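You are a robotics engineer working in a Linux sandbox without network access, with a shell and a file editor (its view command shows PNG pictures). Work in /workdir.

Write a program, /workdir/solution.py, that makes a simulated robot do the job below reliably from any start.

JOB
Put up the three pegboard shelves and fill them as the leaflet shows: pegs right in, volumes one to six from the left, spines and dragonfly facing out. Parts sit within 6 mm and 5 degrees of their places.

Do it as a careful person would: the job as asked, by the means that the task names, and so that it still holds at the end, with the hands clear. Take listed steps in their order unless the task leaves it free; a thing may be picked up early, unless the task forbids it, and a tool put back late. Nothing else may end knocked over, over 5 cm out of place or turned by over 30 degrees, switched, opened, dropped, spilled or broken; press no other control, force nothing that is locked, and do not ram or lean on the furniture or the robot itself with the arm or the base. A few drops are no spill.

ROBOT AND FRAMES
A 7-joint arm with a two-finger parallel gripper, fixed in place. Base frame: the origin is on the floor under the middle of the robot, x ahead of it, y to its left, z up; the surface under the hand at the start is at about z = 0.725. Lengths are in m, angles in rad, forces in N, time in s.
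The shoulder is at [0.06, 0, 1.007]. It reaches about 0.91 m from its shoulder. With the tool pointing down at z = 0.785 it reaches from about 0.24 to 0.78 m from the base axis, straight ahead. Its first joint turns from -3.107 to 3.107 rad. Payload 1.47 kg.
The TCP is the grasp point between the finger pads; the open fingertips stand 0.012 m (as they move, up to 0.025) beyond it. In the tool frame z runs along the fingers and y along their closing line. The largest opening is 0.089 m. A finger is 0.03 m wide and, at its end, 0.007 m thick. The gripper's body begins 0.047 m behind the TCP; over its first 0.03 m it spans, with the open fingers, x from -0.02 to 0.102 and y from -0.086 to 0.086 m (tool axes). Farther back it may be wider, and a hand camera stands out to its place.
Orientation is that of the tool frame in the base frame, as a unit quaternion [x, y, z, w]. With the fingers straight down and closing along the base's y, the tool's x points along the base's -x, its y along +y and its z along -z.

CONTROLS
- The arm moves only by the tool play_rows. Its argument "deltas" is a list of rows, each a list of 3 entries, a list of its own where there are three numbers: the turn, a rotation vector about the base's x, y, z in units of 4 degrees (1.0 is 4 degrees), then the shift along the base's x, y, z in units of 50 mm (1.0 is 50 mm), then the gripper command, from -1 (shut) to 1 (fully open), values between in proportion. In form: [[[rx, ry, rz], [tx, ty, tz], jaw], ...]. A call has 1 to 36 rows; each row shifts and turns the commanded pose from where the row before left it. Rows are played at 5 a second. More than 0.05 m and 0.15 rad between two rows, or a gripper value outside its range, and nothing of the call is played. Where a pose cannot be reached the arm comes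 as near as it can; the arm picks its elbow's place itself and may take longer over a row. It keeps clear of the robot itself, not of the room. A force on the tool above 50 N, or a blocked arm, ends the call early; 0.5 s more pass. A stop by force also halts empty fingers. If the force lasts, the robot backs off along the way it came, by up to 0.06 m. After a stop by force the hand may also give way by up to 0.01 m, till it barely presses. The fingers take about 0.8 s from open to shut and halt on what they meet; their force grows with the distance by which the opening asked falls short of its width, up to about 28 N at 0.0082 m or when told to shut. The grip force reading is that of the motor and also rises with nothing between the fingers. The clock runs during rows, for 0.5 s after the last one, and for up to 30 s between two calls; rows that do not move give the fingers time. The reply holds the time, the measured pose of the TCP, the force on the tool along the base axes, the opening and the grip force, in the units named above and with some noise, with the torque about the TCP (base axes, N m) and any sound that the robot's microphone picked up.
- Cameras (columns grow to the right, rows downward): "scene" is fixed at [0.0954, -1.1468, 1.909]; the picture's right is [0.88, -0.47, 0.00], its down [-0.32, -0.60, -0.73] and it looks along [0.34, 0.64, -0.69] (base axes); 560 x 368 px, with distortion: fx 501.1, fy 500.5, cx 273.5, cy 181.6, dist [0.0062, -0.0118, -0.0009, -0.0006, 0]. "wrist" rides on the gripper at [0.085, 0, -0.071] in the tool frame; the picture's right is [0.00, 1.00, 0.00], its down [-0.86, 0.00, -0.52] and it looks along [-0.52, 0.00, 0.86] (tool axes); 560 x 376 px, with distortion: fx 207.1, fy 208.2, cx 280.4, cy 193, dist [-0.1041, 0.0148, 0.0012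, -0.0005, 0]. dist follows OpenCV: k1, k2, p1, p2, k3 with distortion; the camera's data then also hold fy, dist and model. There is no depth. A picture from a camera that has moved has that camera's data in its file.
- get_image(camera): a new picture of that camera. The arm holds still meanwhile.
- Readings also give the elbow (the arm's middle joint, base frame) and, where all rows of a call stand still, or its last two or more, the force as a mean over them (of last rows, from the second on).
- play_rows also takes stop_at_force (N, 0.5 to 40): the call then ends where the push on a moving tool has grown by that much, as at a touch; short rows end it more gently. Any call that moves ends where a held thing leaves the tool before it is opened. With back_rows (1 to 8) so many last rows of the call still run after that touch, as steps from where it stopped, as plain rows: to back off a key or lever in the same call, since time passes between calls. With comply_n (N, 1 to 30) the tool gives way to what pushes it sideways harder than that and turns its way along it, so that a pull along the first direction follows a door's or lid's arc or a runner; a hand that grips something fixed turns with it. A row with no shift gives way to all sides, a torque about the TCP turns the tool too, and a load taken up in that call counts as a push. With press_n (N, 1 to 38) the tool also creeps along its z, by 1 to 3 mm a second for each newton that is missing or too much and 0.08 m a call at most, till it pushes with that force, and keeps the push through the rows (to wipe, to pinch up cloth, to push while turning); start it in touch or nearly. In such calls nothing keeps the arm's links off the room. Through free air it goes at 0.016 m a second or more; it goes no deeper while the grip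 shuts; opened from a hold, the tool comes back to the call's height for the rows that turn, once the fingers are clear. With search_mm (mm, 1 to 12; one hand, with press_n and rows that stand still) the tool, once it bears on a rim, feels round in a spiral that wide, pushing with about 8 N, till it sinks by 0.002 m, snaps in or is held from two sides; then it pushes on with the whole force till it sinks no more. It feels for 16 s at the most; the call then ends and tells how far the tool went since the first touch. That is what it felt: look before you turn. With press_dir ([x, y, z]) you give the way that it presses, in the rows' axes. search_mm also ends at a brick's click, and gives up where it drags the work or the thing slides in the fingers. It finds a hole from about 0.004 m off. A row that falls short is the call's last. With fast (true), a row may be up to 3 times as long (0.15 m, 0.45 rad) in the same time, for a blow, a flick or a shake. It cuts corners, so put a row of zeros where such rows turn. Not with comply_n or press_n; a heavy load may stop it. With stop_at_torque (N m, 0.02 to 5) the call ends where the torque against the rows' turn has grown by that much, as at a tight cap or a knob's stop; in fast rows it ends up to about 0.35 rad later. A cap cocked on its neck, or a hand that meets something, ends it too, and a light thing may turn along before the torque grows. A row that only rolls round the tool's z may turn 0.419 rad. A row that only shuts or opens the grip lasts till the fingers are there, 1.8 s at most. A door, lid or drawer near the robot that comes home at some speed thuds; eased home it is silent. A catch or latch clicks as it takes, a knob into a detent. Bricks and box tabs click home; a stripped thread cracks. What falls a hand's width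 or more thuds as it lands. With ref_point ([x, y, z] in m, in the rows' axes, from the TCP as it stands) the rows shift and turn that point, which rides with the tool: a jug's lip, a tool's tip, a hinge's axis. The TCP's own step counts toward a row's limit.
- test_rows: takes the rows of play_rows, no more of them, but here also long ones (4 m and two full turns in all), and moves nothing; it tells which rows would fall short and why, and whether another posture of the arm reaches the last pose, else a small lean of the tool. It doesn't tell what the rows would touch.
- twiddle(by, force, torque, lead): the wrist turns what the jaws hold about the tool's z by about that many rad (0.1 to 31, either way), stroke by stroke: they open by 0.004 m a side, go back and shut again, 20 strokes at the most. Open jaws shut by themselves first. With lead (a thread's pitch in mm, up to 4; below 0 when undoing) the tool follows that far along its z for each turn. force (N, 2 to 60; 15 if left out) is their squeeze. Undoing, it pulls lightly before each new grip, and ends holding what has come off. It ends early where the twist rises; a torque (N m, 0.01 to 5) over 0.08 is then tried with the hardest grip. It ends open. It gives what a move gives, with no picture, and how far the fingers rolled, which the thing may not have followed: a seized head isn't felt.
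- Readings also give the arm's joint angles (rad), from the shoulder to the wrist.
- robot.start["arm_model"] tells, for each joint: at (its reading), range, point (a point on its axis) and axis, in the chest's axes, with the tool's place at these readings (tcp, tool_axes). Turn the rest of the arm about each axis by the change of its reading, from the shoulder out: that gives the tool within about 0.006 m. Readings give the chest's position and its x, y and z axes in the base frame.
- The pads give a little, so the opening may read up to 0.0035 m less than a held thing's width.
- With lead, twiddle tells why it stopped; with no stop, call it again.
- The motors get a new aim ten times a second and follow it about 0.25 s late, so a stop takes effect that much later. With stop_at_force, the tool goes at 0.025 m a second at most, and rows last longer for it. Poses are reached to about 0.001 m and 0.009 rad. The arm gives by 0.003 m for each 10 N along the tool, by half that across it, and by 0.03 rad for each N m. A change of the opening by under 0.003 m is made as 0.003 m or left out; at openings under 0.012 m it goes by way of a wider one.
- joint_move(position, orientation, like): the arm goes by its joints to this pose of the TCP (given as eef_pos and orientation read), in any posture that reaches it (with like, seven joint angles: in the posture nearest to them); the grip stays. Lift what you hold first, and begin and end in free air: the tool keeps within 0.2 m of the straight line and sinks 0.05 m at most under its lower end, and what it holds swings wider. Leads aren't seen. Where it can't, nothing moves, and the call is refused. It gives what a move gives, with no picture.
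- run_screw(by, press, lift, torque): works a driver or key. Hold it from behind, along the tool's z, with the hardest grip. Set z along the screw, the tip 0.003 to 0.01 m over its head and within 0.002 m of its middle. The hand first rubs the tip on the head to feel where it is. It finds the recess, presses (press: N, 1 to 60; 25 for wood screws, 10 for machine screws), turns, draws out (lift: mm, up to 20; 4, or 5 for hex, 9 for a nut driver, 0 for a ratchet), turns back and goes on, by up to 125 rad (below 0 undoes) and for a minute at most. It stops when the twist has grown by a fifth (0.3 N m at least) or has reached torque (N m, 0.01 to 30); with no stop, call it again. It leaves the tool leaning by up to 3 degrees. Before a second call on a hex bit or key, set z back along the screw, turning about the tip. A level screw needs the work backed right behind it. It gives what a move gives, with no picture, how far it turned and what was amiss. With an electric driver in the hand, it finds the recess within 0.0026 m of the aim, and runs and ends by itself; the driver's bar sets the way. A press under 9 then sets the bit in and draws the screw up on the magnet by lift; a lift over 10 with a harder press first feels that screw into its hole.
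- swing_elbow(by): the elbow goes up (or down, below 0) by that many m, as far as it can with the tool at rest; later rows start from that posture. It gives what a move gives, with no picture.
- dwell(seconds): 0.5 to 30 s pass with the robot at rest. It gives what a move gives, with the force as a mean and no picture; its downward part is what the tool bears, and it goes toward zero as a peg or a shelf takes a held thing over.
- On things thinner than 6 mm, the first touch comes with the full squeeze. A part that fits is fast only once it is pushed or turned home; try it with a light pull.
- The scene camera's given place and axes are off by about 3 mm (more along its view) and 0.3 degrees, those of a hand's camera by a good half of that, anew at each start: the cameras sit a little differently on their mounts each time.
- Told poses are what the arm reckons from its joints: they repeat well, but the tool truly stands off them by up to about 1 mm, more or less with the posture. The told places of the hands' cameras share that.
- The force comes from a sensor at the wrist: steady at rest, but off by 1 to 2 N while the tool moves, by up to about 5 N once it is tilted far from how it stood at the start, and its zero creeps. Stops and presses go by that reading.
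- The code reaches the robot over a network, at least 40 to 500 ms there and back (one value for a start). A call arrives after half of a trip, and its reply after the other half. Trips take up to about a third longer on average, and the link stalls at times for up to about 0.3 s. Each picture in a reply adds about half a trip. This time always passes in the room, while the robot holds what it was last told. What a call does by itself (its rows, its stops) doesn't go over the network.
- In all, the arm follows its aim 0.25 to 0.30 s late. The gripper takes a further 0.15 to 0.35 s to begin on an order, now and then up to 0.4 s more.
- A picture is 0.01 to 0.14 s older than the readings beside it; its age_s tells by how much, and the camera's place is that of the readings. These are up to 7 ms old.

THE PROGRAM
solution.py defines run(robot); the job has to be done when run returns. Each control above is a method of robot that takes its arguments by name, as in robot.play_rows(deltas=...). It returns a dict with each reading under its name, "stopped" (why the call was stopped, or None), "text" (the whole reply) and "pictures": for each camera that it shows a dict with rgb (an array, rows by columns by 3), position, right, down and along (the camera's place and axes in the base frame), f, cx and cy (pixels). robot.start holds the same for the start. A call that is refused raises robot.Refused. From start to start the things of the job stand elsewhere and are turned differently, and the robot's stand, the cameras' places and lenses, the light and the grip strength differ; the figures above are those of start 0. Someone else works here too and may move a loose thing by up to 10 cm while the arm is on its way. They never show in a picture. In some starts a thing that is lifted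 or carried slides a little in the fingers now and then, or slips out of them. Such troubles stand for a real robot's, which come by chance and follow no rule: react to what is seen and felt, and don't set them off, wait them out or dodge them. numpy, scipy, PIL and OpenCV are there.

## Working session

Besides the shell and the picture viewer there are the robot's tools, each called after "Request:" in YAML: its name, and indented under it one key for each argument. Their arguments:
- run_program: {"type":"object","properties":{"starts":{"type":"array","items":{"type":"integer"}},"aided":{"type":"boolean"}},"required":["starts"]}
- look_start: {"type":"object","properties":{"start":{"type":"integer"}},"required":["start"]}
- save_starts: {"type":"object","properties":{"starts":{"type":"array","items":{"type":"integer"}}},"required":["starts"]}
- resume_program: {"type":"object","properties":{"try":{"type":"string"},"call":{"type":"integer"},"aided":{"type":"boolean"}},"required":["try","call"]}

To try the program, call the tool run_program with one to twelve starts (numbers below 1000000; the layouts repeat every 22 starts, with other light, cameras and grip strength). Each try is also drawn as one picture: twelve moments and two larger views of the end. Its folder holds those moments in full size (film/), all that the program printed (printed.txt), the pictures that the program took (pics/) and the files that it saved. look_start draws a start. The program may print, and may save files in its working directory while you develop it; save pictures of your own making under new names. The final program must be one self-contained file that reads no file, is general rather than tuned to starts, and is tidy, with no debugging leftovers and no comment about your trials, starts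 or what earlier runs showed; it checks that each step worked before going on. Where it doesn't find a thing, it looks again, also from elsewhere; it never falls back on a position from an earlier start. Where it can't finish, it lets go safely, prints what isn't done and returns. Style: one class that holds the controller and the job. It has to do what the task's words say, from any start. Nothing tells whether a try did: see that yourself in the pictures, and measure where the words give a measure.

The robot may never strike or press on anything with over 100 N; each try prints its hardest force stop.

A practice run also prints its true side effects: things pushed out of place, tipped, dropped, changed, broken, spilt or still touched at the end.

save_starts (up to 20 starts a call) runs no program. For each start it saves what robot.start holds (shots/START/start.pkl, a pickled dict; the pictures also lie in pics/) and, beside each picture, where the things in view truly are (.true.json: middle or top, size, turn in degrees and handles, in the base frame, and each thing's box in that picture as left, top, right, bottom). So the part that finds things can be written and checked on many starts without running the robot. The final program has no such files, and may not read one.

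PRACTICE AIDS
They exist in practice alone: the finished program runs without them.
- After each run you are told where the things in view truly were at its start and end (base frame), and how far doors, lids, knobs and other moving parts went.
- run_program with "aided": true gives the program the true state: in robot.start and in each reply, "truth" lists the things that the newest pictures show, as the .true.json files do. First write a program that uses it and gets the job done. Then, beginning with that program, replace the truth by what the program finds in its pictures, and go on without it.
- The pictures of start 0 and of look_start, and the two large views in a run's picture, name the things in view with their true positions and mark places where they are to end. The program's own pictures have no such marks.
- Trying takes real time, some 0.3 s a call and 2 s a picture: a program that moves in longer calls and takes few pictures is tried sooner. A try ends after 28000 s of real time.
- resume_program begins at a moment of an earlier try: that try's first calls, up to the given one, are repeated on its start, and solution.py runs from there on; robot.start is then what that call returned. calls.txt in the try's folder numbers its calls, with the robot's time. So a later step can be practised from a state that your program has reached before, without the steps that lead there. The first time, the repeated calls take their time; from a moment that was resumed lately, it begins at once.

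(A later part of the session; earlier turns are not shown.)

```bash
cd /workdir && cat src/c_vision.py src/d_search.py src/d_seek.py
```

```text
    # ---------------------------------------------------------------- pictures

    def view_from(self, picture):
        """A wrist picture with what the edge search needs."""
        told = np.eye(4)
        told[:3] = np.array([picture[key] for key in ('right', 'down', 'along', 'position')]).T
        told[:3, :3] = Rotation.from_matrix(told[:3, :3]).as_matrix()
        light = cv2.GaussianBlur(picture['rgb'].astype(np.float32) + 12, (0, 0), 0.7)
        view = Record(told=told, T=told @ self.mount, level=np.log(light), dist=np.array(picture['dist'], float),
                      focal=np.array([picture['f'], picture['fy']]), centre=np.array([picture['cx'], picture['cy']]),
                      layers=[light] + [cv2.Scharr(light, cv2.CV_32F, dx, 1 - dx, scale=1 / 32) for dx in (1, 0)],
                      colour=cv2.blur(picture['rgb'].astype(np.float32), (3, 3)), tool=self.T)
        view.free = self.free_of_hand(view)
        return view

    def free_of_hand(self, view):
        """The pixels in which the gripper does not show; the fingers do not count while they hold something."""
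        key = round(self.width / 0.002), not self.held
        if key not in self.masks:
            mask = self.ranges(view, posed(view.tool, hand_boxes(self.width)[6 if self.held else 0:10])) > 0.99
            self.masks[key] = cv2.erode(mask.astype(np.uint8), np.ones((7, 7)), borderValue=0) > 0
        return self.masks[key]

    @staticmethod
    def ranges(view, boxes):
        """For each pixel the distance to the nearest of the boxes, up to a metre."""
        height, width = view.level.shape[:2]
        pixels = np.stack(np.meshgrid(np.arange(0.5, width, 2.0), np.arange(0.5, height, 2.0)), -1)
        flat = cv2.undistortPoints((pixels.reshape(-1, 1, 2) - view.centre) / view.focal, np.eye(3), view.dist)
        far = carried(view.T, unit(np.c_[flat[:, 0], np.ones(len(flat))]))
        found = np.concatenate([sight(view.T[:3, 3], some, boxes) for some in np.array_split(far, 40)])
        return cv2.resize(found.reshape(pixels.shape[:2]), (width, height), interpolation=cv2.INTER_NEAREST)

    @staticmethod
    def project(view, points):
        local = (points - view.T[:3, 3]) @ view.T[:3, :3]
        x, y = np.moveaxis(local[..., :2] / np.maximum(local[..., 2:], 1e-4), -1, 0)
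        k1, k2, p1, p2, k3 = view.dist
        r2 = np.minimum(x * x + y * y, 4.5)
        gain = 1 + r2 * (k1 + r2 * (k2 + r2 * k3))
        return np.stack([x * gain + 2 * p1 * x * y + p2 * (r2 + 2 * x * x),
                         y * gain + 2 * p2 * x * y + p1 * (r2 + 2 * y * y)], -1) * view.focal + view.centre

    @staticmethod
    def in_picture(view, pixels):
        height, width = view.free.shape
        return view.free[np.clip(pixels[..., 1], 0, height - 1).astype(int),
                         np.clip(pixels[..., 0], 0, width - 1).astype(int)]

    def seen(self, view, points, screens):
        ok = self.in_picture(view, self.project(view, points))
        if ok.any() and len(screens):
            ok[ok] = sight(view.T[:3, 3], points[ok], screens) > 0.99
        return ok

    def colour_of(self, points, normal, views, screens):
        """Log colours of surface points, freed of the camera's cast, from all views that show them."""
        found = [np.zeros((0, 3))]
        for view in views:
            ok = self.seen(view, points, screens)
            if normal is not None:
                ok &= unit(view.T[:3, 3] - points) @ normal > 0.2
            u, v = self.project(view, points[ok]).round().astype(int).T
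            found.append(np.log(view.colour[v, u] + 5) - self.cast)
        return np.vstack(found)

    # ------------------------------------------------------------- edge models

    def edge_peaks(self, edges, T, view, screens, reach):
        """Looks across each visible edge sample and lists the strongest steps in colour near it."""
        points = carried(T, edges[:, :3])
        toward = unit(view.T[:3, 3] - points)
        ok, along = showing(edges, toward @ T[:3, :3], 0.08)
        along = along @ T[:3, :3].T
        ok[ok] = self.seen(view, points[ok], screens)
        if not ok.any():
            return None
        points, along, across = points[ok], along[ok], unit(np.cross(along, toward))[ok]
        pixels = self.project(view, points)
        run = self.project(view, points + along * MM) - pixels
        weight = np.minimum(np.linalg.norm(run, axis=1) / 0.6, 1)
        run = unit(run)
        normal = run[:, ::-1] * (1, -1)
        scale = ((self.project(view, points + across * MM) - pixels) * normal).sum(1) / MM
        count = int(min(np.abs(scale).max() * reach + 3, 45) / 0.5)
        steps = np.arange(-count, count + 1) * 0.5
        taps = (pixels[:, None, None] + steps[:, None] * normal[:, None, None]
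                + np.array([-2, 0, 2])[:, None, None] * run[:, None, None]).astype(np.float32)
        light, gx, gy = (cv2.remap(layer, taps.reshape(len(points), -1, 2), None, cv2.INTER_CUBIC)
                         .reshape(len(points), 3, -1, 3).mean(1) for layer in view.layers)
        step, astray = (gx * d[:, :1, None] + gy * d[:, 1:, None] for d in (normal, run))
        strong, light = np.linalg.norm(step, axis=2), np.maximum(light, 6)
        left, middle, right = strong[:, :-2], strong[:, 1:-1], strong[:, 2:]
        value = np.linalg.norm(step / light, axis=2) - np.linalg.norm(astray / light, axis=2)
        value = np.maximum(value[:, 1:-1] - 0.006, 0) * (middle > left) * (middle >= right)
        value *= self.in_picture(view, taps[:, 1, 1:-1])
        place = steps[1:-1] + 0.25 * (left - right) / np.minimum(left + right - 2 * middle, -1e-9)
        best = np.argsort(-value, axis=1)[:, :8]
        value = np.take_along_axis(value, best, 1)
        padding = ((0, 0), (0, 8 - best.shape[1]))
        return Record(index=np.nonzero(ok)[0], points=points, pull=across * scale[:, None], weight=weight,
                      place=np.pad(np.take_along_axis(place, best, 1), padding),
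                      value=np.pad(value / (value + 0.03), padding))

    @staticmethod
    def pixel_rates(peaks, origin):
        """How far each sample moves across its edge for a twist about the origin."""
        return np.c_[peaks.pull, np.cross(peaks.points - origin, peaks.pull)]

    @staticmethod
    def settle(rates, place, value, weight, step, blurs, prior=0.05):
        """Draws the samples to their nearest peaks, and gives the step that does it."""
        for blur in blurs:
            miss = place - (rates @ step)[:, None]
            pull = value * np.exp(-0.5 * (miss / blur) ** 2)
            total = pull.sum(1)
            trust = weight * total / (total + 0.3)
            firm = rates.T @ (rates * trust[:, None]) + prior * np.eye(len(step))
            step = step + np.linalg.solve(
                firm, rates.T @ (trust * (pull * miss).sum(1) / (total + 1e-9)) - prior * step)
        return step

    def fit(self, edges, T, views, screens, moves, loose=np.zeros((0, 6)), scales=(1.0, 0.25)):
        """Fits an edge model. The rows of moves are the twists that span the search; loose ones are only settled."""
        size = np.linalg.norm(edges[:, :3], axis=1).max()
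        result = Record(T=T, score=0.0, count=0.0)
        for scale in scales:
            span = np.vstack([moves * scale, loose])
            reach = np.linalg.norm(span[:, :3].sum(0)) + np.linalg.norm(span[:, 3:].sum(0)) * size * 0.7
            sets = [peaks for peaks in (self.edge_peaks(edges, result.T, view, screens, max(reach, 0.003))
                                        for view in views) if peaks]
            if not sets:
                return Record(T=T, score=0.0, count=0.0)
            rates = np.vstack([self.pixel_rates(peaks, result.T[:3, 3]) for peaks in sets]) @ span.T
            place, value, weight = (np.concatenate([getattr(peaks, key) for peaks in sets])
                                    for key in ('place', 'value', 'weight'))
            side = {1: 41, 2: 25, 3: 13, 4: 7}.get(len(moves), 3)
            trials = np.array(list(itertools.product(np.linspace(-1, 1, side), repeat=len(moves))), np.float32)
            trials = np.pad(trials, ((0, 0), (0, len(loose))))
            blur = np.maximum(np.linalg.norm(rates / np.r_[[side - 1] * len(moves), [1.5] * len(loose)], axis=1), 0.7)
            some = slice(None, None, len(rates) // 400 + 1)
            bins = np.arange(-48, 48.1, 0.5, dtype=np.float32)
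            table = (value[some, :, None] * np.exp(
                -0.5 * ((bins - place[some, :, None]) / blur[some, None, None]) ** 2)).max(1) * weight[some, None]
            index = np.clip(rates[some].astype(np.float32) @ trials.T * 2 + 96.5, 0, 192).astype(np.int32)
            step = trials[np.take_along_axis(table, index, 1).sum(0).argmax()]
            step = self.settle(rates, place, value, weight, step, [blur[:, None]] * 2 + [0.8] * 4)
            miss = place - (rates @ step)[:, None]
            score = (value * np.exp(-0.5 * (miss / 0.8) ** 2)).max(1) @ weight / (weight.sum() + 10)
            result = Record(T=twisted(result.T, step @ span), score=score, count=weight.sum())
        return result

    @staticmethod
    def flat_moves(reach, angle):
        """The twists of a thing that stands on a level surface."""
        return np.diag([reach, reach, 0, 0, 0, angle])[[0, 1, 5] if angle else [0, 1]]

    # ---------------------------------------------------------------- pegboard

    def find_pegboard(self, view):
        """A first guess of the pegboard's pose from the pattern of its dark holes, or None."""
        grey = view.level.mean(2)
        spots = cv2.GaussianBlur(grey, (0, 0), 7) - cv2.GaussianBlur(grey, (0, 0), 2)
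        spots = np.clip(spots, -0.05, 0.15) * view.free
        holes = grid_mm([0], HOLE_COLUMNS, HOLE_ROWS)
        places = grid_mm(np.arange(700, 930, 4), np.arange(-300, 300, 4), [TABLE / MM])
        best, found = 0.06, None
        for yaw in np.arange(-10, 10.1, 1.0) * DEG:
            pixels = self.project(view, places[:, None] + carried(turn(EZ * yaw), holes)).astype(np.float32)
            score = cv2.remap(spots, pixels, None, cv2.INTER_LINEAR).mean(1)
            if score.max() > best:
                best, found = score.max(), shift(places[score.argmax()]) @ turn(EZ * yaw)
        return found

    def calibrate(self, T, views):
        """Fits the pegboard's pose and the camera's seat on the hand together to the holes."""
        T = self.fit(PEGBOARD_EDGES, T, views, [], self.flat_moves(0.006, 1.5 * DEG)).T
        own = np.diag([0.01, 0.01, 0.002, 0, 0, 0.03])[[0, 1, 2, 5]]
        seat = np.diag([0.0015] * 3 + [0.003] * 3)
        start, step = T, np.zeros(10)
        for blurs in ([2.0, 1.5, 1.2], [1.2, 1.0], [0.8] * 3):
            rates, sets = [], []
            for view in views:
                peaks = self.edge_peaks(PEGBOARD_EDGES, T, view, [], 0.005)
                if peaks:
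                    axes = np.kron(np.eye(2), view.T[:3, :3])
                    rates.append(np.c_[self.pixel_rates(peaks, T[:3, 3]) @ own.T,
                                       -self.pixel_rates(peaks, view.T[:3, 3]) @ axes @ seat])
                    sets.append(peaks)
            rates = np.vstack(rates)
            place, value, weight = (np.concatenate([getattr(peaks, key) for peaks in sets])
                                    for key in ('place', 'value', 'weight'))
            step = self.settle(rates, place + (rates @ step)[:, None], value, weight, step, blurs, prior=6.0)
            T = twisted(start, step[:4] @ own)
            self.mount = twisted(np.eye(4), step[4:] @ seat)
            for view in views:
                view.T = view.told @ self.mount
        between = carried(T, grid_mm([0], HOLE_COLUMNS[1:] - 40, HOLE_ROWS[1:] + 30))
        grey = np.median(self.colour_of(between, -T[:3, 0], views, []), axis=0)
        self.cast = self.cast + grey - grey.mean()
        return T
    # -------------------------------------------------------- looking for parts

    def plane_views(self, views, area, z, screens, from_z):
        """Each view's picture laid on a level plane, with a weight that is zero where screens show."""
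        (x0, y0), (x1, y1) = area
        xs, ys = np.arange(x0, x1, CELL), np.arange(y0, y1, CELL)
        plane = np.stack(np.broadcast_arrays(xs, ys[:, None], z), -1).astype(np.float32)
        outlines = [corners(box) for box in screens]
        for view in views:
            eye = view.T[:3, 3]
            if eye[2] < z + 0.05:
                continue
            pixels = self.project(view, plane).astype(np.float32)
            free = self.in_picture(view, pixels).astype(np.uint8)
            for points in outlines:
                if points[:, 2].max() > from_z and points[:, 2].min() < eye[2] - 0.03:
                    drop = eye[2] - np.clip(points[:, 2:], from_z, eye[2] - 0.03)
                    shadow = (eye[:2] + (points[:, :2] - eye[:2]) * (eye[2] - z) / drop - (x0, y0)) / CELL
                    cv2.fillConvexPoly(free, cv2.convexHull(shadow.round().astype(np.int32)), 0)
            steep = (eye[2] - z) ** 2 / ((plane - eye) ** 2).sum(2)
            weight = cv2.erode(free, np.ones((3, 3))) * np.clip(steep * 2 - 0.4, 0, 1)
            yield cv2.remap(view.level, pixels, None, cv2.INTER_LINEAR), weight.astype(np.float32)

    @staticmethod
    def summits(score, apart, count):
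        """The cells of the highest local maxima."""
        top = (score >= cv2.dilate(score, np.ones((apart, apart)))) & (score > 0.01)
        cells = np.argwhere(top)
        return cells[np.argsort(-score[top])[:count]]

    def rectangle_spots(self, views, area, z, size, screens, count):
        """Places (x, y, yaw of the long side) at which the views agree on a level rectangle."""
        second = fourth = 0j
        total = 0.7
        for level, weight in self.plane_views(views, area, z, screens, z + 0.004):
            gx, gy = (cv2.Scharr(level, cv2.CV_32F, dx, 1 - dx, scale=1 / 32) for dx in (1, 0))
            double = (gx * gx - gy * gy).sum(2) + 2j * (gx * gy).sum(2)
            strength = np.sqrt(np.abs(double))
            double /= strength ** 2 + 1e-9
            weight_here = weight * strength / (strength + 0.04)
            second, fourth = second + weight_here * double, fourth + weight_here * double ** 2
            total = total + weight
        if np.isscalar(total):
            return []
        pad = int(np.hypot(*size) / CELL / 2) + 2
        second, fourth = (np.pad(sums / total, pad).astype(np.complex64) for sums in (second, fourth))
        rows, columns = total.shape
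        yaws = np.arange(0, np.pi, min(5 * DEG, 0.009 / size[0]))
        best, best_yaw = np.zeros(total.shape, np.float32), np.zeros(total.shape)
        for yaw in yaws:
            long = np.array([np.cos(yaw), np.sin(yaw)])
            short = np.array([-long[1], long[0]])
            common, signed = 0.6 * (fourth * np.exp(-4j * yaw)).real, (second * np.exp(-2j * yaw)).real
            score = 0
            for response, along, out, taps, share in ((common - signed, long * size[0], short * size[1], 10, 0.3),
                                                      (common + signed, short * size[1], long * size[0], 3, 0.2)):
                response = cv2.GaussianBlur(response.astype(np.float32), (0, 0), 0.8)
                for side in (-0.5, 0.5):
                    cells = (((np.arange(taps)[:, None] + 0.5) / taps - 0.5) * along + side * out) / CELL + pad
                    mean = sum(response[j:j + rows, i:i + columns] for i, j in cells.round().astype(int)) / taps
                    score = score + share * np.sqrt(np.maximum(mean, 0))
            best_yaw[score > best] = yaw
            best = np.maximum(best, score)
        return [(area[0][0] + i * CELL, area[0][1] + j * CELL, best_yaw[j, i])
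                for j, i in self.summits(best, 11, count)]

    def blob_spots(self, views, area, screens, count):
        """Places at which all views show something darker than the surface round it, or of another tint."""
        found, total = 0.0, 0.3
        for level, weight in self.plane_views(views, area, TABLE + 0.035, screens, 0.0):
            shown = (weight > 0).astype(np.float32)
            odd = level - cv2.blur(level * shown[..., None], (61, 61)) / (cv2.blur(shown, (61, 61))[..., None] + 1e-6)
            tint = np.linalg.norm(odd[..., ::2] - odd[..., 1:2], axis=2)
            found = found + weight * np.clip(tint / 0.15 + np.maximum(-odd.mean(2), 0) / 0.5 - 0.3, 0, 1)
            total = total + weight
        if np.isscalar(total):
            return []
        score = cv2.GaussianBlur(((found / total) ** 2).astype(np.float32), (0, 0), 5)
        return [(area[0][0] + i * CELL, area[0][1] + j * CELL, 0.0) for j, i in self.summits(score, 15, count)]

    def looks_of(self, kind, T, views, screens):
        """The colour of each of a kind's marked patches; not a number where one is out of sight."""
        looks = {}
        for name, (points, normal) in KINDS[kind].patches.items():
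            found = self.colour_of(carried(T, points), None if normal is None else T[:3, :3] @ normal, views, screens)
            looks[name] = np.median(found, axis=0) if len(found) > 2 else np.full(3, np.nan)
        return looks

    def likeness(self, kind, looks):
        """How well the colours suit the kind, from 0 to 1."""
        def above(value, limit):
            return 0.8 if np.isnan(value) else float(np.clip(1 + (value - limit) / 0.15, 0, 1))

        red, green, blue = looks['body']
        if kind == 'book':
            return above(0.25 - (red - blue), 0) * above(0.15 - abs(red - green), 0)
        if kind == 'vase':
            return above(blue - red, 0.12) * above(0.25 - (blue - green), 0) * above(0.45 - (green - red), 0)
        if kind == 'plant':
            return above(looks['leaves'][1] - looks['leaves'][2], 0.15) * above(red - blue, 0.2) * above(
                looks['leaves'][1] - looks['leaves'][0], -0.05)
        if kind == 'bookend':
            return above(0.3 - abs(red - blue), 0) * above(0.1 - abs(green - (red + blue) / 2), 0)
        if kind == 'frame':
            return above(red - blue, -0.05) * above(0.22 - (red - green), 0)
        return above(red - blue, 0.15)

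    def candidates(self, kind, spots, views, screens):
        """Fits a kind at each of the spots; the best come first."""
        shape, found = KINDS[kind], []
        for x, y, yaw in spots:
            middle = np.array([x, y, TABLE + shape.height])
            near = sorted((view for view in views if self.in_picture(view, self.project(view, middle))),
                          key=lambda view: np.linalg.norm(view.T[:3, 3] - middle))[:7]
            rests = [shift(x, y, TABLE + shape.height) @ turn(EZ * (yaw + more)) @ shape.rest for more in shape.yaws]
            if self.likeness(kind, self.looks_of(kind, rests[0], near, screens)) < 0.05:
                continue
            fit = max((self.fit(shape.edges, T, near, screens, self.flat_moves(*shape.slack)) for T in rests),
                      key=lambda fit: fit.score)
            fit.kind, fit.views = kind, near
            fit.merit = fit.score * self.likeness(kind, self.looks_of(kind, fit.T, near, screens))
            found.append(fit)
        return sorted(found, key=lambda fit: -fit.merit)

    def search(self, kind, views, area, screens, count):
        """Candidates for a kind standing somewhere in the area."""
        shape = KINDS[kind]
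        if shape.top is None:
            spots = self.blob_spots(views, area, screens, count)
        else:
            spots = self.rectangle_spots(views, area, TABLE + shape.top[0], shape.top[1:], screens, count)
        return self.candidates(kind, spots, views, screens)
    # --------------------------------------------- looking for parts in any pose

    def edge_volume(self, views, corner, cells, screens):
        """For each of the lines and each voxel, how strongly the views show an edge there that runs that way."""
        axes = [corner[k] + VOXEL * np.arange(cells[k], dtype=np.float32) for k in (2, 1, 0)]
        voxels = np.stack(np.meshgrid(*axes, indexing='ij')[::-1], -1)
        coarse = voxels[2::5, 2::5, 2::5]
        parent = np.arange(coarse[..., 0].size).reshape(coarse.shape[:3]).repeat(5, 0).repeat(5, 1).repeat(5, 2).ravel()
        found, total = np.zeros((len(LINES), parent.size), np.uint16), np.ones(parent.size, np.uint16)
        voxels, coarse = voxels.reshape(-1, 3), coarse.reshape(-1, 1, 3)
        for view in views:
            gx, gy = (layer / view.layers[0] for layer in view.layers[1:])
            double = (gy * gy - gx * gx).sum(2) - 2j * (gx * gy).sum(2)
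            strength = np.sqrt(np.abs(double))
            double *= np.sqrt(strength / (strength + 0.04)) / (strength ** 2 + 1e-9)
            maps = np.maximum((double[..., None] * np.exp(-2j * np.pi * np.arange(12) / 12)).real, 0).astype(np.float32) ** 2
            maps = cv2.dilate(maps, np.ones((3, 3)))
            maps = (np.maximum(maps - 0.6 * cv2.blur(maps, (25, 25)), 0) * 255).astype(np.uint8)
            u, v = np.clip(self.project(view, voxels) + 0.5, 0, np.array(maps.shape[1::-1]) - 1).astype(int).T
            shown = np.nonzero(view.free[v, u] & (np.linalg.norm(voxels - view.T[:3, 3], axis=1)
                                                  < self.ranges(view, screens)[v, u] - VOXEL))[0]
            run = self.project(view, coarse + LINES * MM) - self.project(view, coarse)
            bins = np.round(np.arctan2(run[..., 1], run[..., 0]) * 12 / np.pi).astype(np.int8).T % 12
            first, block = ((v * maps.shape[1] + u) * 12)[shown], parent[shown]
            for sums, line in zip(found, bins):
                sums[shown] += maps.ravel()[first + line[block]]
            total[shown] += 1
        return (found // total).astype(np.uint8).reshape(len(LINES), *cells[::-1])

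    def volume_spots(self, kind, volume, corner, leanings, count):
        """The poses at which a kind's edges, as they show from above, meet the most in an edge volume.

        Each leaning is a direction that points down, with the heights of the lowest point to be tried.
        """
        edges, radius = KINDS[kind].edges, np.linalg.norm(KINDS[kind].half)
        pad = int(radius / VOXEL) + 2
        windows = np.lib.stride_tricks.sliding_window_view(
            np.pad(volume, ((0, 0), (0, 2 * pad), (pad, pad), (pad, pad))), volume.shape[2:], (2, 3))
        best, which, poses = np.zeros(volume.shape[2:], np.float32), np.zeros(volume.shape[2:], int), []
        for down, heights in leanings:
            lean = attitude(down)
            shown, along = showing(edges, -down, 0.2)
            some = np.nonzero(shown)[0][np.linspace(0, shown.sum() - 1, min(shown.sum(), 48)).astype(int)]
            lean[2, 3] = (edges[:, :3] @ down).max()
            still = kind in ('vase', 'plant') and abs(down[2]) > 0.999
            for yaw in np.arange(0, 2 * np.pi, 7 if still else max(0.009 / radius, 5 * DEG)):
                T = turn(EZ * yaw) @ lean
                x, y, z = np.round(carried(T, edges[some, :3]) / VOXEL).astype(int).T
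                line = np.abs(along[some] @ T[:3, :3].T @ LINES.T).argmax(1)
                for level in np.round(np.array(heights) / VOXEL).astype(int):
                    score = windows[line, z + level, y + pad, x + pad].sum(0, np.uint16) / np.float32(255 * (len(some) + 6))
                    which[score > best] = len(poses)
                    np.maximum(best, score, out=best)
                    poses.append(moved(T, z=level * VOXEL))
        return [moved(poses[which[j, i]], corner + VOXEL * np.array([i, j, 0])) for j, i in self.summits(best, 5, count)]

    def sightings(self, thing, views, floor, extent):
        """Fits of a thing in any pose on or above a level area with the given middle; the best come first."""
        kind, screens = thing.kind, self.world(thing).boxes[1:]
        cells = np.ceil(np.r_[2 * np.array(extent), 0.135] / VOXEL / 5).astype(int) * 5
        corner = floor - np.r_[extent, 0]
        volume = self.edge_volume(views, corner, cells, screens)
        stances = [down for down in STANCES[kind] if kind not in SLABS or down.min() < 0]
        low = [down for down in downs(kind) if np.abs(down) @ thing.shape.half < thing.shape.half.min() + 0.02]
        found = []
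        for level, count, leanings in (
                (True, 12, [(down, [0]) for down in stances]),
                (False, 12, [(down, np.arange(0.008, 0.11, 0.006)) for down in stances]),
                (False, 16, [(down, [0]) for down in downs(kind)] + [(down, [0.008, 0.016]) for down in low])):
            moves = self.flat_moves(0.005, 5 * DEG) if level else np.diag([0.004] * 3 + [4 * DEG] * 3)
            for T in self.volume_spots(kind, volume, corner, leanings, count):
                found.append(self.fit(thing.shape.edges, T, views, screens, moves))
                found[-1].level, found[-1].seed = level, T
        return sorted(found, key=lambda fit: -fit.score)
```

```bash
cd /workdir && cat src/e_survey.py src/f_plan.py
```

```text
    # ------------------------------------------------------------------ survey

    def look_from(self, eye, tilt, yaw=0.0, roll=0.0):
        """Takes a picture with the camera at a place; None if the arm cannot get there."""
        T = slant(tilt * DEG, yaw * DEG) @ turn(EZ * roll * DEG)
        T[:3, 3] = eye - T[:3, :3] @ CAMERA
        if self.judge(posed(T, self.airborne()), self.world(), 0.015)[0]:
            return None
        try:
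            self.go_to_start([T])
        except RuntimeError:
            return None
        return self.look()

    def locate_pegboard(self):
        """Finds the pegboard, which also places the furniture round it."""
        for y in (0.0, -0.12, 0.1):
            view = self.look_from(np.array([0.5, y, 1.2]), 60)
            guess = view and self.find_pegboard(view)
            if guess is not None:
                break
        else:
            raise RuntimeError('the pegboard was not found')
        bare = self.fixed
        self.fixed = np.concatenate([bare, posed(guess, np.concatenate([FURNITURE, CLUTTER]))])
        views = [view] + [self.look_from(carried(guess, np.array(eye) * MM), *angles) for eye, angles in (
            ((-230, 120, 370), (50, 10, -80)), ((-170, 0, 300), (85, 0, 0)), ((-230, -120, 370), (50, -10, 80)))]
        return bare, guess, [view for view in views if view]

    def survey(self):
        """Finds the pegboard and all parts from a sweep over the table."""
        bare, guess, views = self.locate_pegboard()
        sweep = [(x, y) for k, y in enumerate((-380, -170, 40, 210, 350)) for x in (-450, -290, -110)[::(-1) ** k]]
        views += filter(None, [self.look_from(carried(guess, np.array([x, y, 385]) * MM), 22 + (x > -200) * 6)
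                               for x, y in sweep])
        self.board = self.calibrate(guess, views)
        self.board[2, 3] = TABLE
        self.fixed = np.concatenate([bare, posed(self.board, FURNITURE)])
        self.log('pegboard', self.board[:3, 3].round(4), heading(self.board), twist_between(np.eye(4), self.mount).round(4), self.cast)  #D
        self.things = [self.new_thing(*step) for step in LEAFLET]
        self.find_all(views)

    def new_thing(self, name, kind, place, yaw):
        """A part not yet found. The pegs have play in their holes, so all that they carry sags a little."""
        goal = shift(np.array(place) * MM)
        if kind != 'peg':
            goal = moved(goal, z=goal[0, 3] * SAG - 0.0007) @ turn(-EY * SAG)
        return Record(name=name, kind=kind, shape=KINDS[kind], T=None, placed=False, movable=False, tries=0,
                      setbacks=0, last=shift(0.5), goal=self.board @ goal @ turn(EZ * yaw * DEG))

    def screens(self, *left_out):
        """Everything that hides or confuses a part on the table."""
        return np.concatenate([self.world(*left_out).boxes[1:], posed(self.board, NOT_TABLE)])

    def table_area(self):
        return (self.board[0, 3] - 0.6, self.board[1, 3] - 0.56), (self.board[0, 3] + 0.11, self.board[1, 3] + 0.49)

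    def best_fits(self, kind, count, views, area, screens, spots=12):
        """Up to count good candidates that stand in nothing else."""
        found, solid = [], screens[screens[:, 3, :3].min(1) > 0.0045]
        for fit in self.search(kind, views, area, screens, spots):
            box = posed(fit.T, KINDS[kind].box)
            if len(found) < count and fit.merit > 0.34 and box_gaps(box, solid).min() > -0.012:
                found.append(fit)
                solid = np.concatenate([solid, box])
        return found

    def find_all(self, views):
        for kind in ('book', 'long board', 'short board', 'peg', 'vase', 'plant', 'bookend', 'frame'):
            things = [thing for thing in self.things if thing.kind == kind]
            fits = self.best_fits(kind, len(things), views, self.table_area(), self.screens())
            if kind == 'book':
                things = self.tell_volumes(things, fits)
            elif kind == 'bookend':
                fits.sort(key=lambda fit: -fit.T[0, 0])
            else:
                fits.sort(key=lambda fit: -fit.T[1, 3])
            for thing, fit in zip(things, fits):
                thing.T, thing.movable = fit.T, kind not in ('peg', 'long board', 'short board')
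                self.log('found', thing.name, fit.T[:3, 3].round(4), round(heading(fit.T) / DEG, 1), round(fit.merit, 2))  #D
        for thing in self.things:
            if thing.T is not None and not thing.movable:
                self.fixed = np.concatenate([self.fixed, posed(thing.T, HOLDERS[thing.kind])])

    def tell_volumes(self, books, fits):
        """The volumes that the fits show, told apart by their covers; also turns each fit spine to the front."""
        costs = np.zeros((len(fits), len(books)))
        for row, fit in zip(costs, fits):
            others = np.concatenate([self.screens()] + [posed(other.T, KINDS['book'].box)
                                                        for other in fits if other is not fit])
            if fit.T[0, 0] < 0:
                fit.T = fit.T @ turn(EZ * np.pi)
            looks = self.looks_of('book', fit.T, fit.views, others)
            if looks['spine'].mean() > looks['pages'].mean() + 0.5 and np.std(looks['pages'] - looks['body']) > 0.12:
                fit.T = fit.T @ turn(EZ * np.pi)
            sides = [looks[side] for side in ('left', 'right') if not np.isnan(looks[side][0])] or [looks['spine']]
            miss = np.nan_to_num(np.mean(sides, axis=0) - looks['body']) - (COVERS - np.log([235, 230, 215]))
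            row[:] = np.std(miss, axis=1) + 0.1 * np.abs(miss.mean(1) + 0.3)
            self.log('cover', fit.T[:2, 3].round(3), (np.mean(sides, axis=0) - looks['body']).round(2), row.round(2))  #D
        return [books[k] for k in linear_sum_assignment(costs)[1]]
    # ---------------------------------------------------------------- planning

    def on_board(self, T, x=0.0, y=0.0, z=0.0):
        """The pose shifted along the pegboard's axes."""
        return moved(T, self.board[:3, :3] @ (x, y, z))

    def stretch(self, T):
        """How far the wrist is from the shoulder."""
        return np.linalg.norm(carried(T, -WRIST * EZ) - self.points[1])

    @staticmethod
    def foot(thing, T):
        """The point under a thing's middle at the height of its lowest edge."""
        return np.r_[T[:2, 3], T[2, 3] + (thing.shape.edges[:, :3] @ T[2, :3]).min()]

    def shelved(self, thing, T):
        """Whether a thing at T is up at the pegboard, and not on the table."""
        return self.foot(thing, T)[2] > TABLE + 0.06 and carried(inverse(self.board), T[:3, 3])[0] > -0.125

    def ways(self, thing, T, at, slanted=False):
        """The tool's ways to its pose at a thing at T, with the thing and without it; each is far, near and at."""
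        def path(*offsets):
            return [self.on_board(at, *offset) for offset in offsets] + [at]

        if not self.shelved(thing, T):
            back, foot = -at[:3, 2], self.foot(thing, T)
            high = moved(raised(shift(foot + 0.06 * EZ), TABLE + 0.165), unit(back * (1, 1, 0)) * 0.12 * slanted)
            for lean in np.arange(0, 37, 6) * DEG:
                far = high @ turn(np.cross(unit(foot - self.points[1]), EZ) * lean) @ shift(-foot) @ at
                if self.stretch(far) < EASY_REACH:
                    break
            away = back + 0.3 * EZ if slanted else EZ
            return ([far, moved(at, unit(away) * 0.05), at],
                    [far, moved(at, unit(away - at[:3, 1] * (away @ at[:3, 1])) * 0.065), at])
        if thing.kind == 'peg':
            return (path((-0.14, 0, max(0.0, CRUISE - at[2, 3])), (-0.056, 0, 0)),
                    path((-0.09, 0, 0.06), (-0.045, 0, 0.03)))
        if thing.kind.endswith('board'):
            over = max(0.03, 0.98 - at[2, 3])
            return path((-0.13, 0, over), (-0.02, 0, 0.025)), path((-0.1, 0, over / 2), (-0.07, 0, 0))
        side = -0.007 * (thing.kind == 'book')
        return path((-0.12, side, 0.06), (0, side, 0.03)), path((-0.11, 0, 0.077), (-0.055, 0, 0.038))

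    @staticmethod
    def squared(T, pick):
        """Where a thing at T will stand once the fingers have shut on it."""
        at = T @ pick.flip @ pick.hold.T
        pad, ahead = shift(carried(at, PAD * EZ)), np.cross(at[:3, 1], EZ)
        tip = turn(ahead * np.sign(ahead @ T[:3, 3]) * pick.twist[1])
        return pad @ turn(EZ * pick.twist[0]) @ tip @ inverse(pad) @ T @ pick.flip

    def pick_ways(self, thing, pick):
        T = self.squared(thing.T, pick)
        return self.ways(thing, T, T @ pick.hold.T, pick.slanted)

    def picks(self, thing, final):
        """The ways to take a thing that are within reach, not yet checked for room."""
        count, found = SYMMETRY.get(thing.kind, 1), []
        floor = self.foot(thing, thing.T)[2] if self.shelved(thing, thing.T) and thing.kind != 'peg' else TABLE
        twists = [np.zeros(2)] + [np.multiply(twist, way * DEG) for twist in TWISTS.get(thing.kind, ())
                                  for way in (1, -1) if thing.T[2, 2] > 0.99]
        for hold, k in itertools.product(grasps(thing.kind, final), range(count)):
            flip = turn(EZ * 2 * np.pi * k / count)
            at, cost = thing.T @ flip @ hold.T, hold.cost
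            level = abs(at[2, 1]) < 0.5
            sunk = floor + 0.003 - (at[2, 3] + 0.024 * at[2, 2] - 0.0155 * abs(at[2, 0])) if level else 0
            if at[2, 2] > 0.1 or sunk > (0.012 if final else 0.016) or self.stretch(at) > FULL_REACH + 0.04:
                continue
            if sunk > 0:
                hold = Record(T=inverse(thing.T @ flip) @ moved(at, z=sunk), width=hold.width)
            if not final:
                cost += 0.8 * (1 + at[2, 2]) * level + 10 * np.linalg.norm(carried(at, PAD * EZ)[:2] - thing.T[:2, 3])
            found += [Record(hold=hold, flip=flip, twist=twist, width=hold.width + 0.05 * np.linalg.norm(twist),
                             cost=cost + 50 * max(sunk, 0) + np.abs(twist) @ (7, 20) + twist.any(), blockers=set(),
                             checks=[self.check_grasp, self.check_pick, self.check_arm]) for twist in twists]
        return found

    def load_clash(self, thing, path, hold, world):
        load = posed(inverse(hold.T), thing.shape.box)
        need = np.minimum(self.leeway(posed(path[2], load), world, 0.0), -0.002)
        return self.judge(posed(self.swept(path[:2]), load), world, need)[0]

    def check_grasp(self, thing, pick, world):
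        at = self.squared(thing.T, pick) @ pick.hold.T
        pick.blockers = {None} if self.stretch(at) > FULL_REACH else self.hand_clash(
            [at], min(pick.width + ROOMS[-1], OPENING), world)[0]

    def check_pick(self, thing, pick, world):
        """Gives a pick the path and the opening that meet the least."""
        rated = []
        for pick.slanted, room in itertools.product((False, True), ROOMS):
            loaded, empty = self.pick_ways(thing, pick)
            if abs((empty[1] - empty[2])[:3, 3] @ empty[2][:3, 2]) < 0.01:
                continue
            opening = min(pick.width + room, OPENING)
            touched, near = self.hand_clash(empty, opening, world)
            touched |= self.hand_clash(loaded, pick.hold.width, world)[0] | self.load_clash(thing, loaded, pick.hold, world)
            rated.append(Record(cost=pick.cost + 0.5 * near + 0.5 * pick.slanted + 150 * (ROOMS[0] - room),
                                blockers=touched, slanted=pick.slanted, opening=opening, path=empty + loaded[1::-1]))
            if not touched:
                break
        vars(pick).update(vars(min(rated, key=self.price, default=Record(blockers={None}))))

    @staticmethod
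    def release_width(thing, hold):
        return min(hold.width + (0.022 if thing.kind.endswith('board') else 0.013), OPENING)

    def check_place(self, thing, place, world):
        """Gives a place its path, and finds what stands in that."""
        at = place.T @ place.hold.T
        if at[2, 2] > 0.1 or self.stretch(at) > FULL_REACH:
            place.blockers = {None}
            return
        loaded, empty = self.ways(thing, place.T, at)
        place.path = loaded + empty[1::-1]
        touched, near = self.hand_clash(place.path, self.release_width(thing, place.hold), world)
        place.blockers = touched | self.load_clash(thing, loaded, place.hold, world)
        place.cost += 0.5 * near
        if place.blockers and place.spare:
            place.blockers = {None}

    def check_arm(self, thing, option, world):
        """Adds what the arm makes of an option's path."""
        touched, cost, option.q = (self.postures(option.path, world) or [({None}, 0.0, None)])[0]
        option.blockers = option.blockers | touched
        option.cost += 0.5 * cost

    def check_carry(self, thing, plan, world):
        """Joins a plan's pick and place by a route on which rows can carry the thing, or at a fee by joint moves."""
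        hold, rated = plan.pick.hold, [Record(path=plan.pick.path, q=plan.pick.q, blockers=set(), cost=9.0)]
        boxes = np.concatenate([hand_boxes(hold.width), posed(inverse(hold.T), thing.shape.box)])
        for route in itertools.islice(self.routes(plan.pick.path[-1], plan.place.path[0], boxes, world), 3):
            path = plan.pick.path + route + plan.place.path
            for touched, cost, q in self.postures(path, world)[:1]:
                rated.append(Record(path=path, q=q, blockers=touched, cost=0.5 * cost))
            if self.price(rated[-1]) < 1.2:
                break
        vars(plan).update(vars(min(rated, key=self.price)))

    def check_onward(self, thing, plan, world):
        """Rules out a plan after which the thing could not be taken straight to its place."""
        target = plan.targets[0]
        if not hasattr(target, 'serves'):
            here, thing.T = thing.T, target.T
            onward = self.plan_final(thing)
            thing.T, target.serves = here, bool(onward) and not onward.pick.blockers
        if not target.serves:
            plan.blockers = {None}

    @staticmethod
    def price(*options, guess=0.9):
        """The options' costs, with a guess for the checks still to come and a fee for each thing in the way."""
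        blockers = set().union(*(option.blockers for option in options))
        if None in blockers:
            return np.inf
        return 10 * len(blockers) + sum(option.cost + guess * len(getattr(option, 'checks', ())) for option in options)

    def cheapest(self, thing, picks, targets, checks=()):
        """The best plan from one of the picks to one of the targets.

        Each is checked only as far as is needed, and the longer that takes, the more those count that are nearly checked.
        """
        world, places, queue, order, effort = self.world(thing), {}, [], itertools.count(), 0

        def price(plan):
            return self.price(plan, plan.pick, plan.place, guess=0.9 * (1 + effort // 50))

        def enter(plan):
            if price(plan) < np.inf:
                heapq.heappush(queue, (price(plan), next(order), plan))

        def propose(pick, targets):
            while targets:
                place = places.setdefault((id(pick.hold), len(targets)), Record(
                    **vars(targets[0]), hold=pick.hold, blockers=set(), checks=[self.check_place, self.check_arm]))
                if None not in place.blockers:
                    return enter(Record(pick=pick, place=place, targets=targets, fresh=True, cost=0.0, blockers=set(),
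                                        checks=[self.check_carry, *checks]))
                targets = targets[1:]

        for pick in picks:
            propose(pick, targets)
        while queue and effort < 400:
            known, _, plan = heapq.heappop(queue)
            part = max(plan.pick, plan.place, key=lambda option: len(option.checks))
            part = part if part.checks else plan
            if price(plan) < known + 1e-6:
                if not part.checks:
                    plan.blockers = plan.blockers | plan.pick.blockers | plan.place.blockers
                    plan.cost = known
                    return plan
                effort += (part is plan) * 3 + (len(part.checks) == 1)
                part.checks.pop(0)(thing, part, world)
            if plan.fresh and (len(plan.pick.checks) < 2 or None in plan.place.blockers):
                plan.fresh = False
                propose(plan.pick, plan.targets[1:])
            enter(plan)
        return None

    def final_targets(self, thing):
        """A thing's place, and the spots from which it can be pushed there."""
        return [Record(T=self.on_board(thing.goal, x * MM) @ shift(y=y * MM), cost=cost, spare=False)
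                for x, y, cost in ((0, 0, 0), *STANDOFFS.get(thing.kind, ()))]

    def plan_final(self, thing):
        return self.cheapest(thing, self.picks(thing, True), self.final_targets(thing))

    def room_for(self, *options):
        """The boxes that the hand and the arm sweep on the options' paths."""
        swept = []
        for option in options:
            swept += [posed(self.swept(option.path, 0.04), hand_boxes(0.05)),
                      self.arm_boxes(self.follow(option.q[None], option.path)[0][0, ::2])]
        return np.concatenate([boxes.reshape(-1, 4, 4) for boxes in swept])

    def free_spots(self, thing, stance, yaws, keep_free=(), count=30):
        """Targets on the table, away from the work and from other things, with the stance turned to the robot."""
        others, found, kept = self.world(thing).boxes[1:], [], []
        height = -self.foot(thing, stance)[2]
        for x, y in itertools.product(np.arange(-560, -170, 30), np.arange(-800, 380, 30)):
            spot = carried(self.board, np.array([x, y, 0]) * MM) + height * EZ
            away = spot[:2] - self.points[0, :2]
            for yaw, fee in yaws.items() if 0.27 < np.linalg.norm(away) < 0.8 else ():
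                T = shift(spot) @ turn(EZ * (np.arctan2(away[1], away[0]) + yaw * DEG)) @ stance
                box = posed(moved(T, z=0.001), thing.shape.box)
                room = box_gaps(box, others, 0.07).min()
                if (room > 0.035 and corners(box[0])[:, 0].min() > self.board[0, 3] + TABLE_EDGE + 0.02
                        and all(box_gaps(box, boxes).min() > 0.015 for boxes in keep_free)):
                    found.append(Record(T=T, yaw=yaw, spare=True, cost=fee + 50 * (0.07 - room) + 2 * (y > -400)
                                        + 6 * abs(np.linalg.norm(away) - 0.6)))
        for spot in sorted(found, key=lambda spot: spot.cost):
            near = [other for other in kept if other.yaw == spot.yaw]
            if len(near) < count and all(np.linalg.norm((spot.T - other.T)[:2, 3]) > 0.055 for other in near):
                kept.append(spot)
        return kept

    def plan_aside(self, thing, for_regrip=False, keep_free=()):
        """A plan to stand a thing on a free spot; for a regrip, on one from which it can go to its place."""
        stance = turn(EZ * (heading(thing.goal) - heading(self.board))) @ thing.shape.rest
        yaws = (0, 30, -30, 60, -60, 90) if thing.kind.endswith('board') else (0,)
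        spots = self.free_spots(thing, stance, {yaw: abs(yaw) / 90 for yaw in yaws}, keep_free)
        return self.cheapest(thing, self.picks(thing, False), spots, [self.check_onward] * for_regrip)

    def plan_push(self, thing, T, way):
        """A path on which the shut fingertips push a thing, low down, along one of the pegboard's axes to T."""
        world, half, along = self.world(thing), thing.shape.half, self.board[:3, :3] @ way
        travel = max(0.0, (T[:3, 3] - thing.T[:3, 3]) @ along)
        height = 0.0 if half[2] < 0.02 else (0.02 if way[0] else 0.016) - half[2]
        point = T[:3, 3] - along * (half @ np.abs(way)) + T[:3, 2] * height
        if thing.kind == 'book':
            point -= self.board[:3, 1] * 0.003 * way[0]
        options = []
        for tilt, yaw, roll in itertools.product((57, 48, 67), way[1] * np.array([25, 15, 40]) if way[1] else (0,),
                                                 (0,) if thing.kind == 'peg' else (90, -90)):
            at = slant(tilt * DEG, heading(self.board) + yaw * DEG) @ turn(EZ * roll * DEG)
            tips = corners(boxes_mm((-15.5, 15.5, -7.5, 7.5, 25, 25))[0]) @ at[:3, :3].T
            at[:3, 3] = point - tips[tips @ along > (tips @ along).max() - 0.002].mean(0)
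            near = moved(at, -along * (travel + 0.012))
            path = [moved(near @ shift(z=-0.11), z=0.02), near, at]
            touched, cost = self.hand_clash(path[:2] + [moved(at, -along * 0.007)], 0.0, world)
            options.append(Record(path=path, blockers=touched, cost=0.3 * cost + abs(tilt - 57) / 20))
            if None not in touched:
                self.check_arm(thing, options[-1], world)
                if self.price(options[-1]) < 1.5:
                    break
        return min(options, key=self.price)
```

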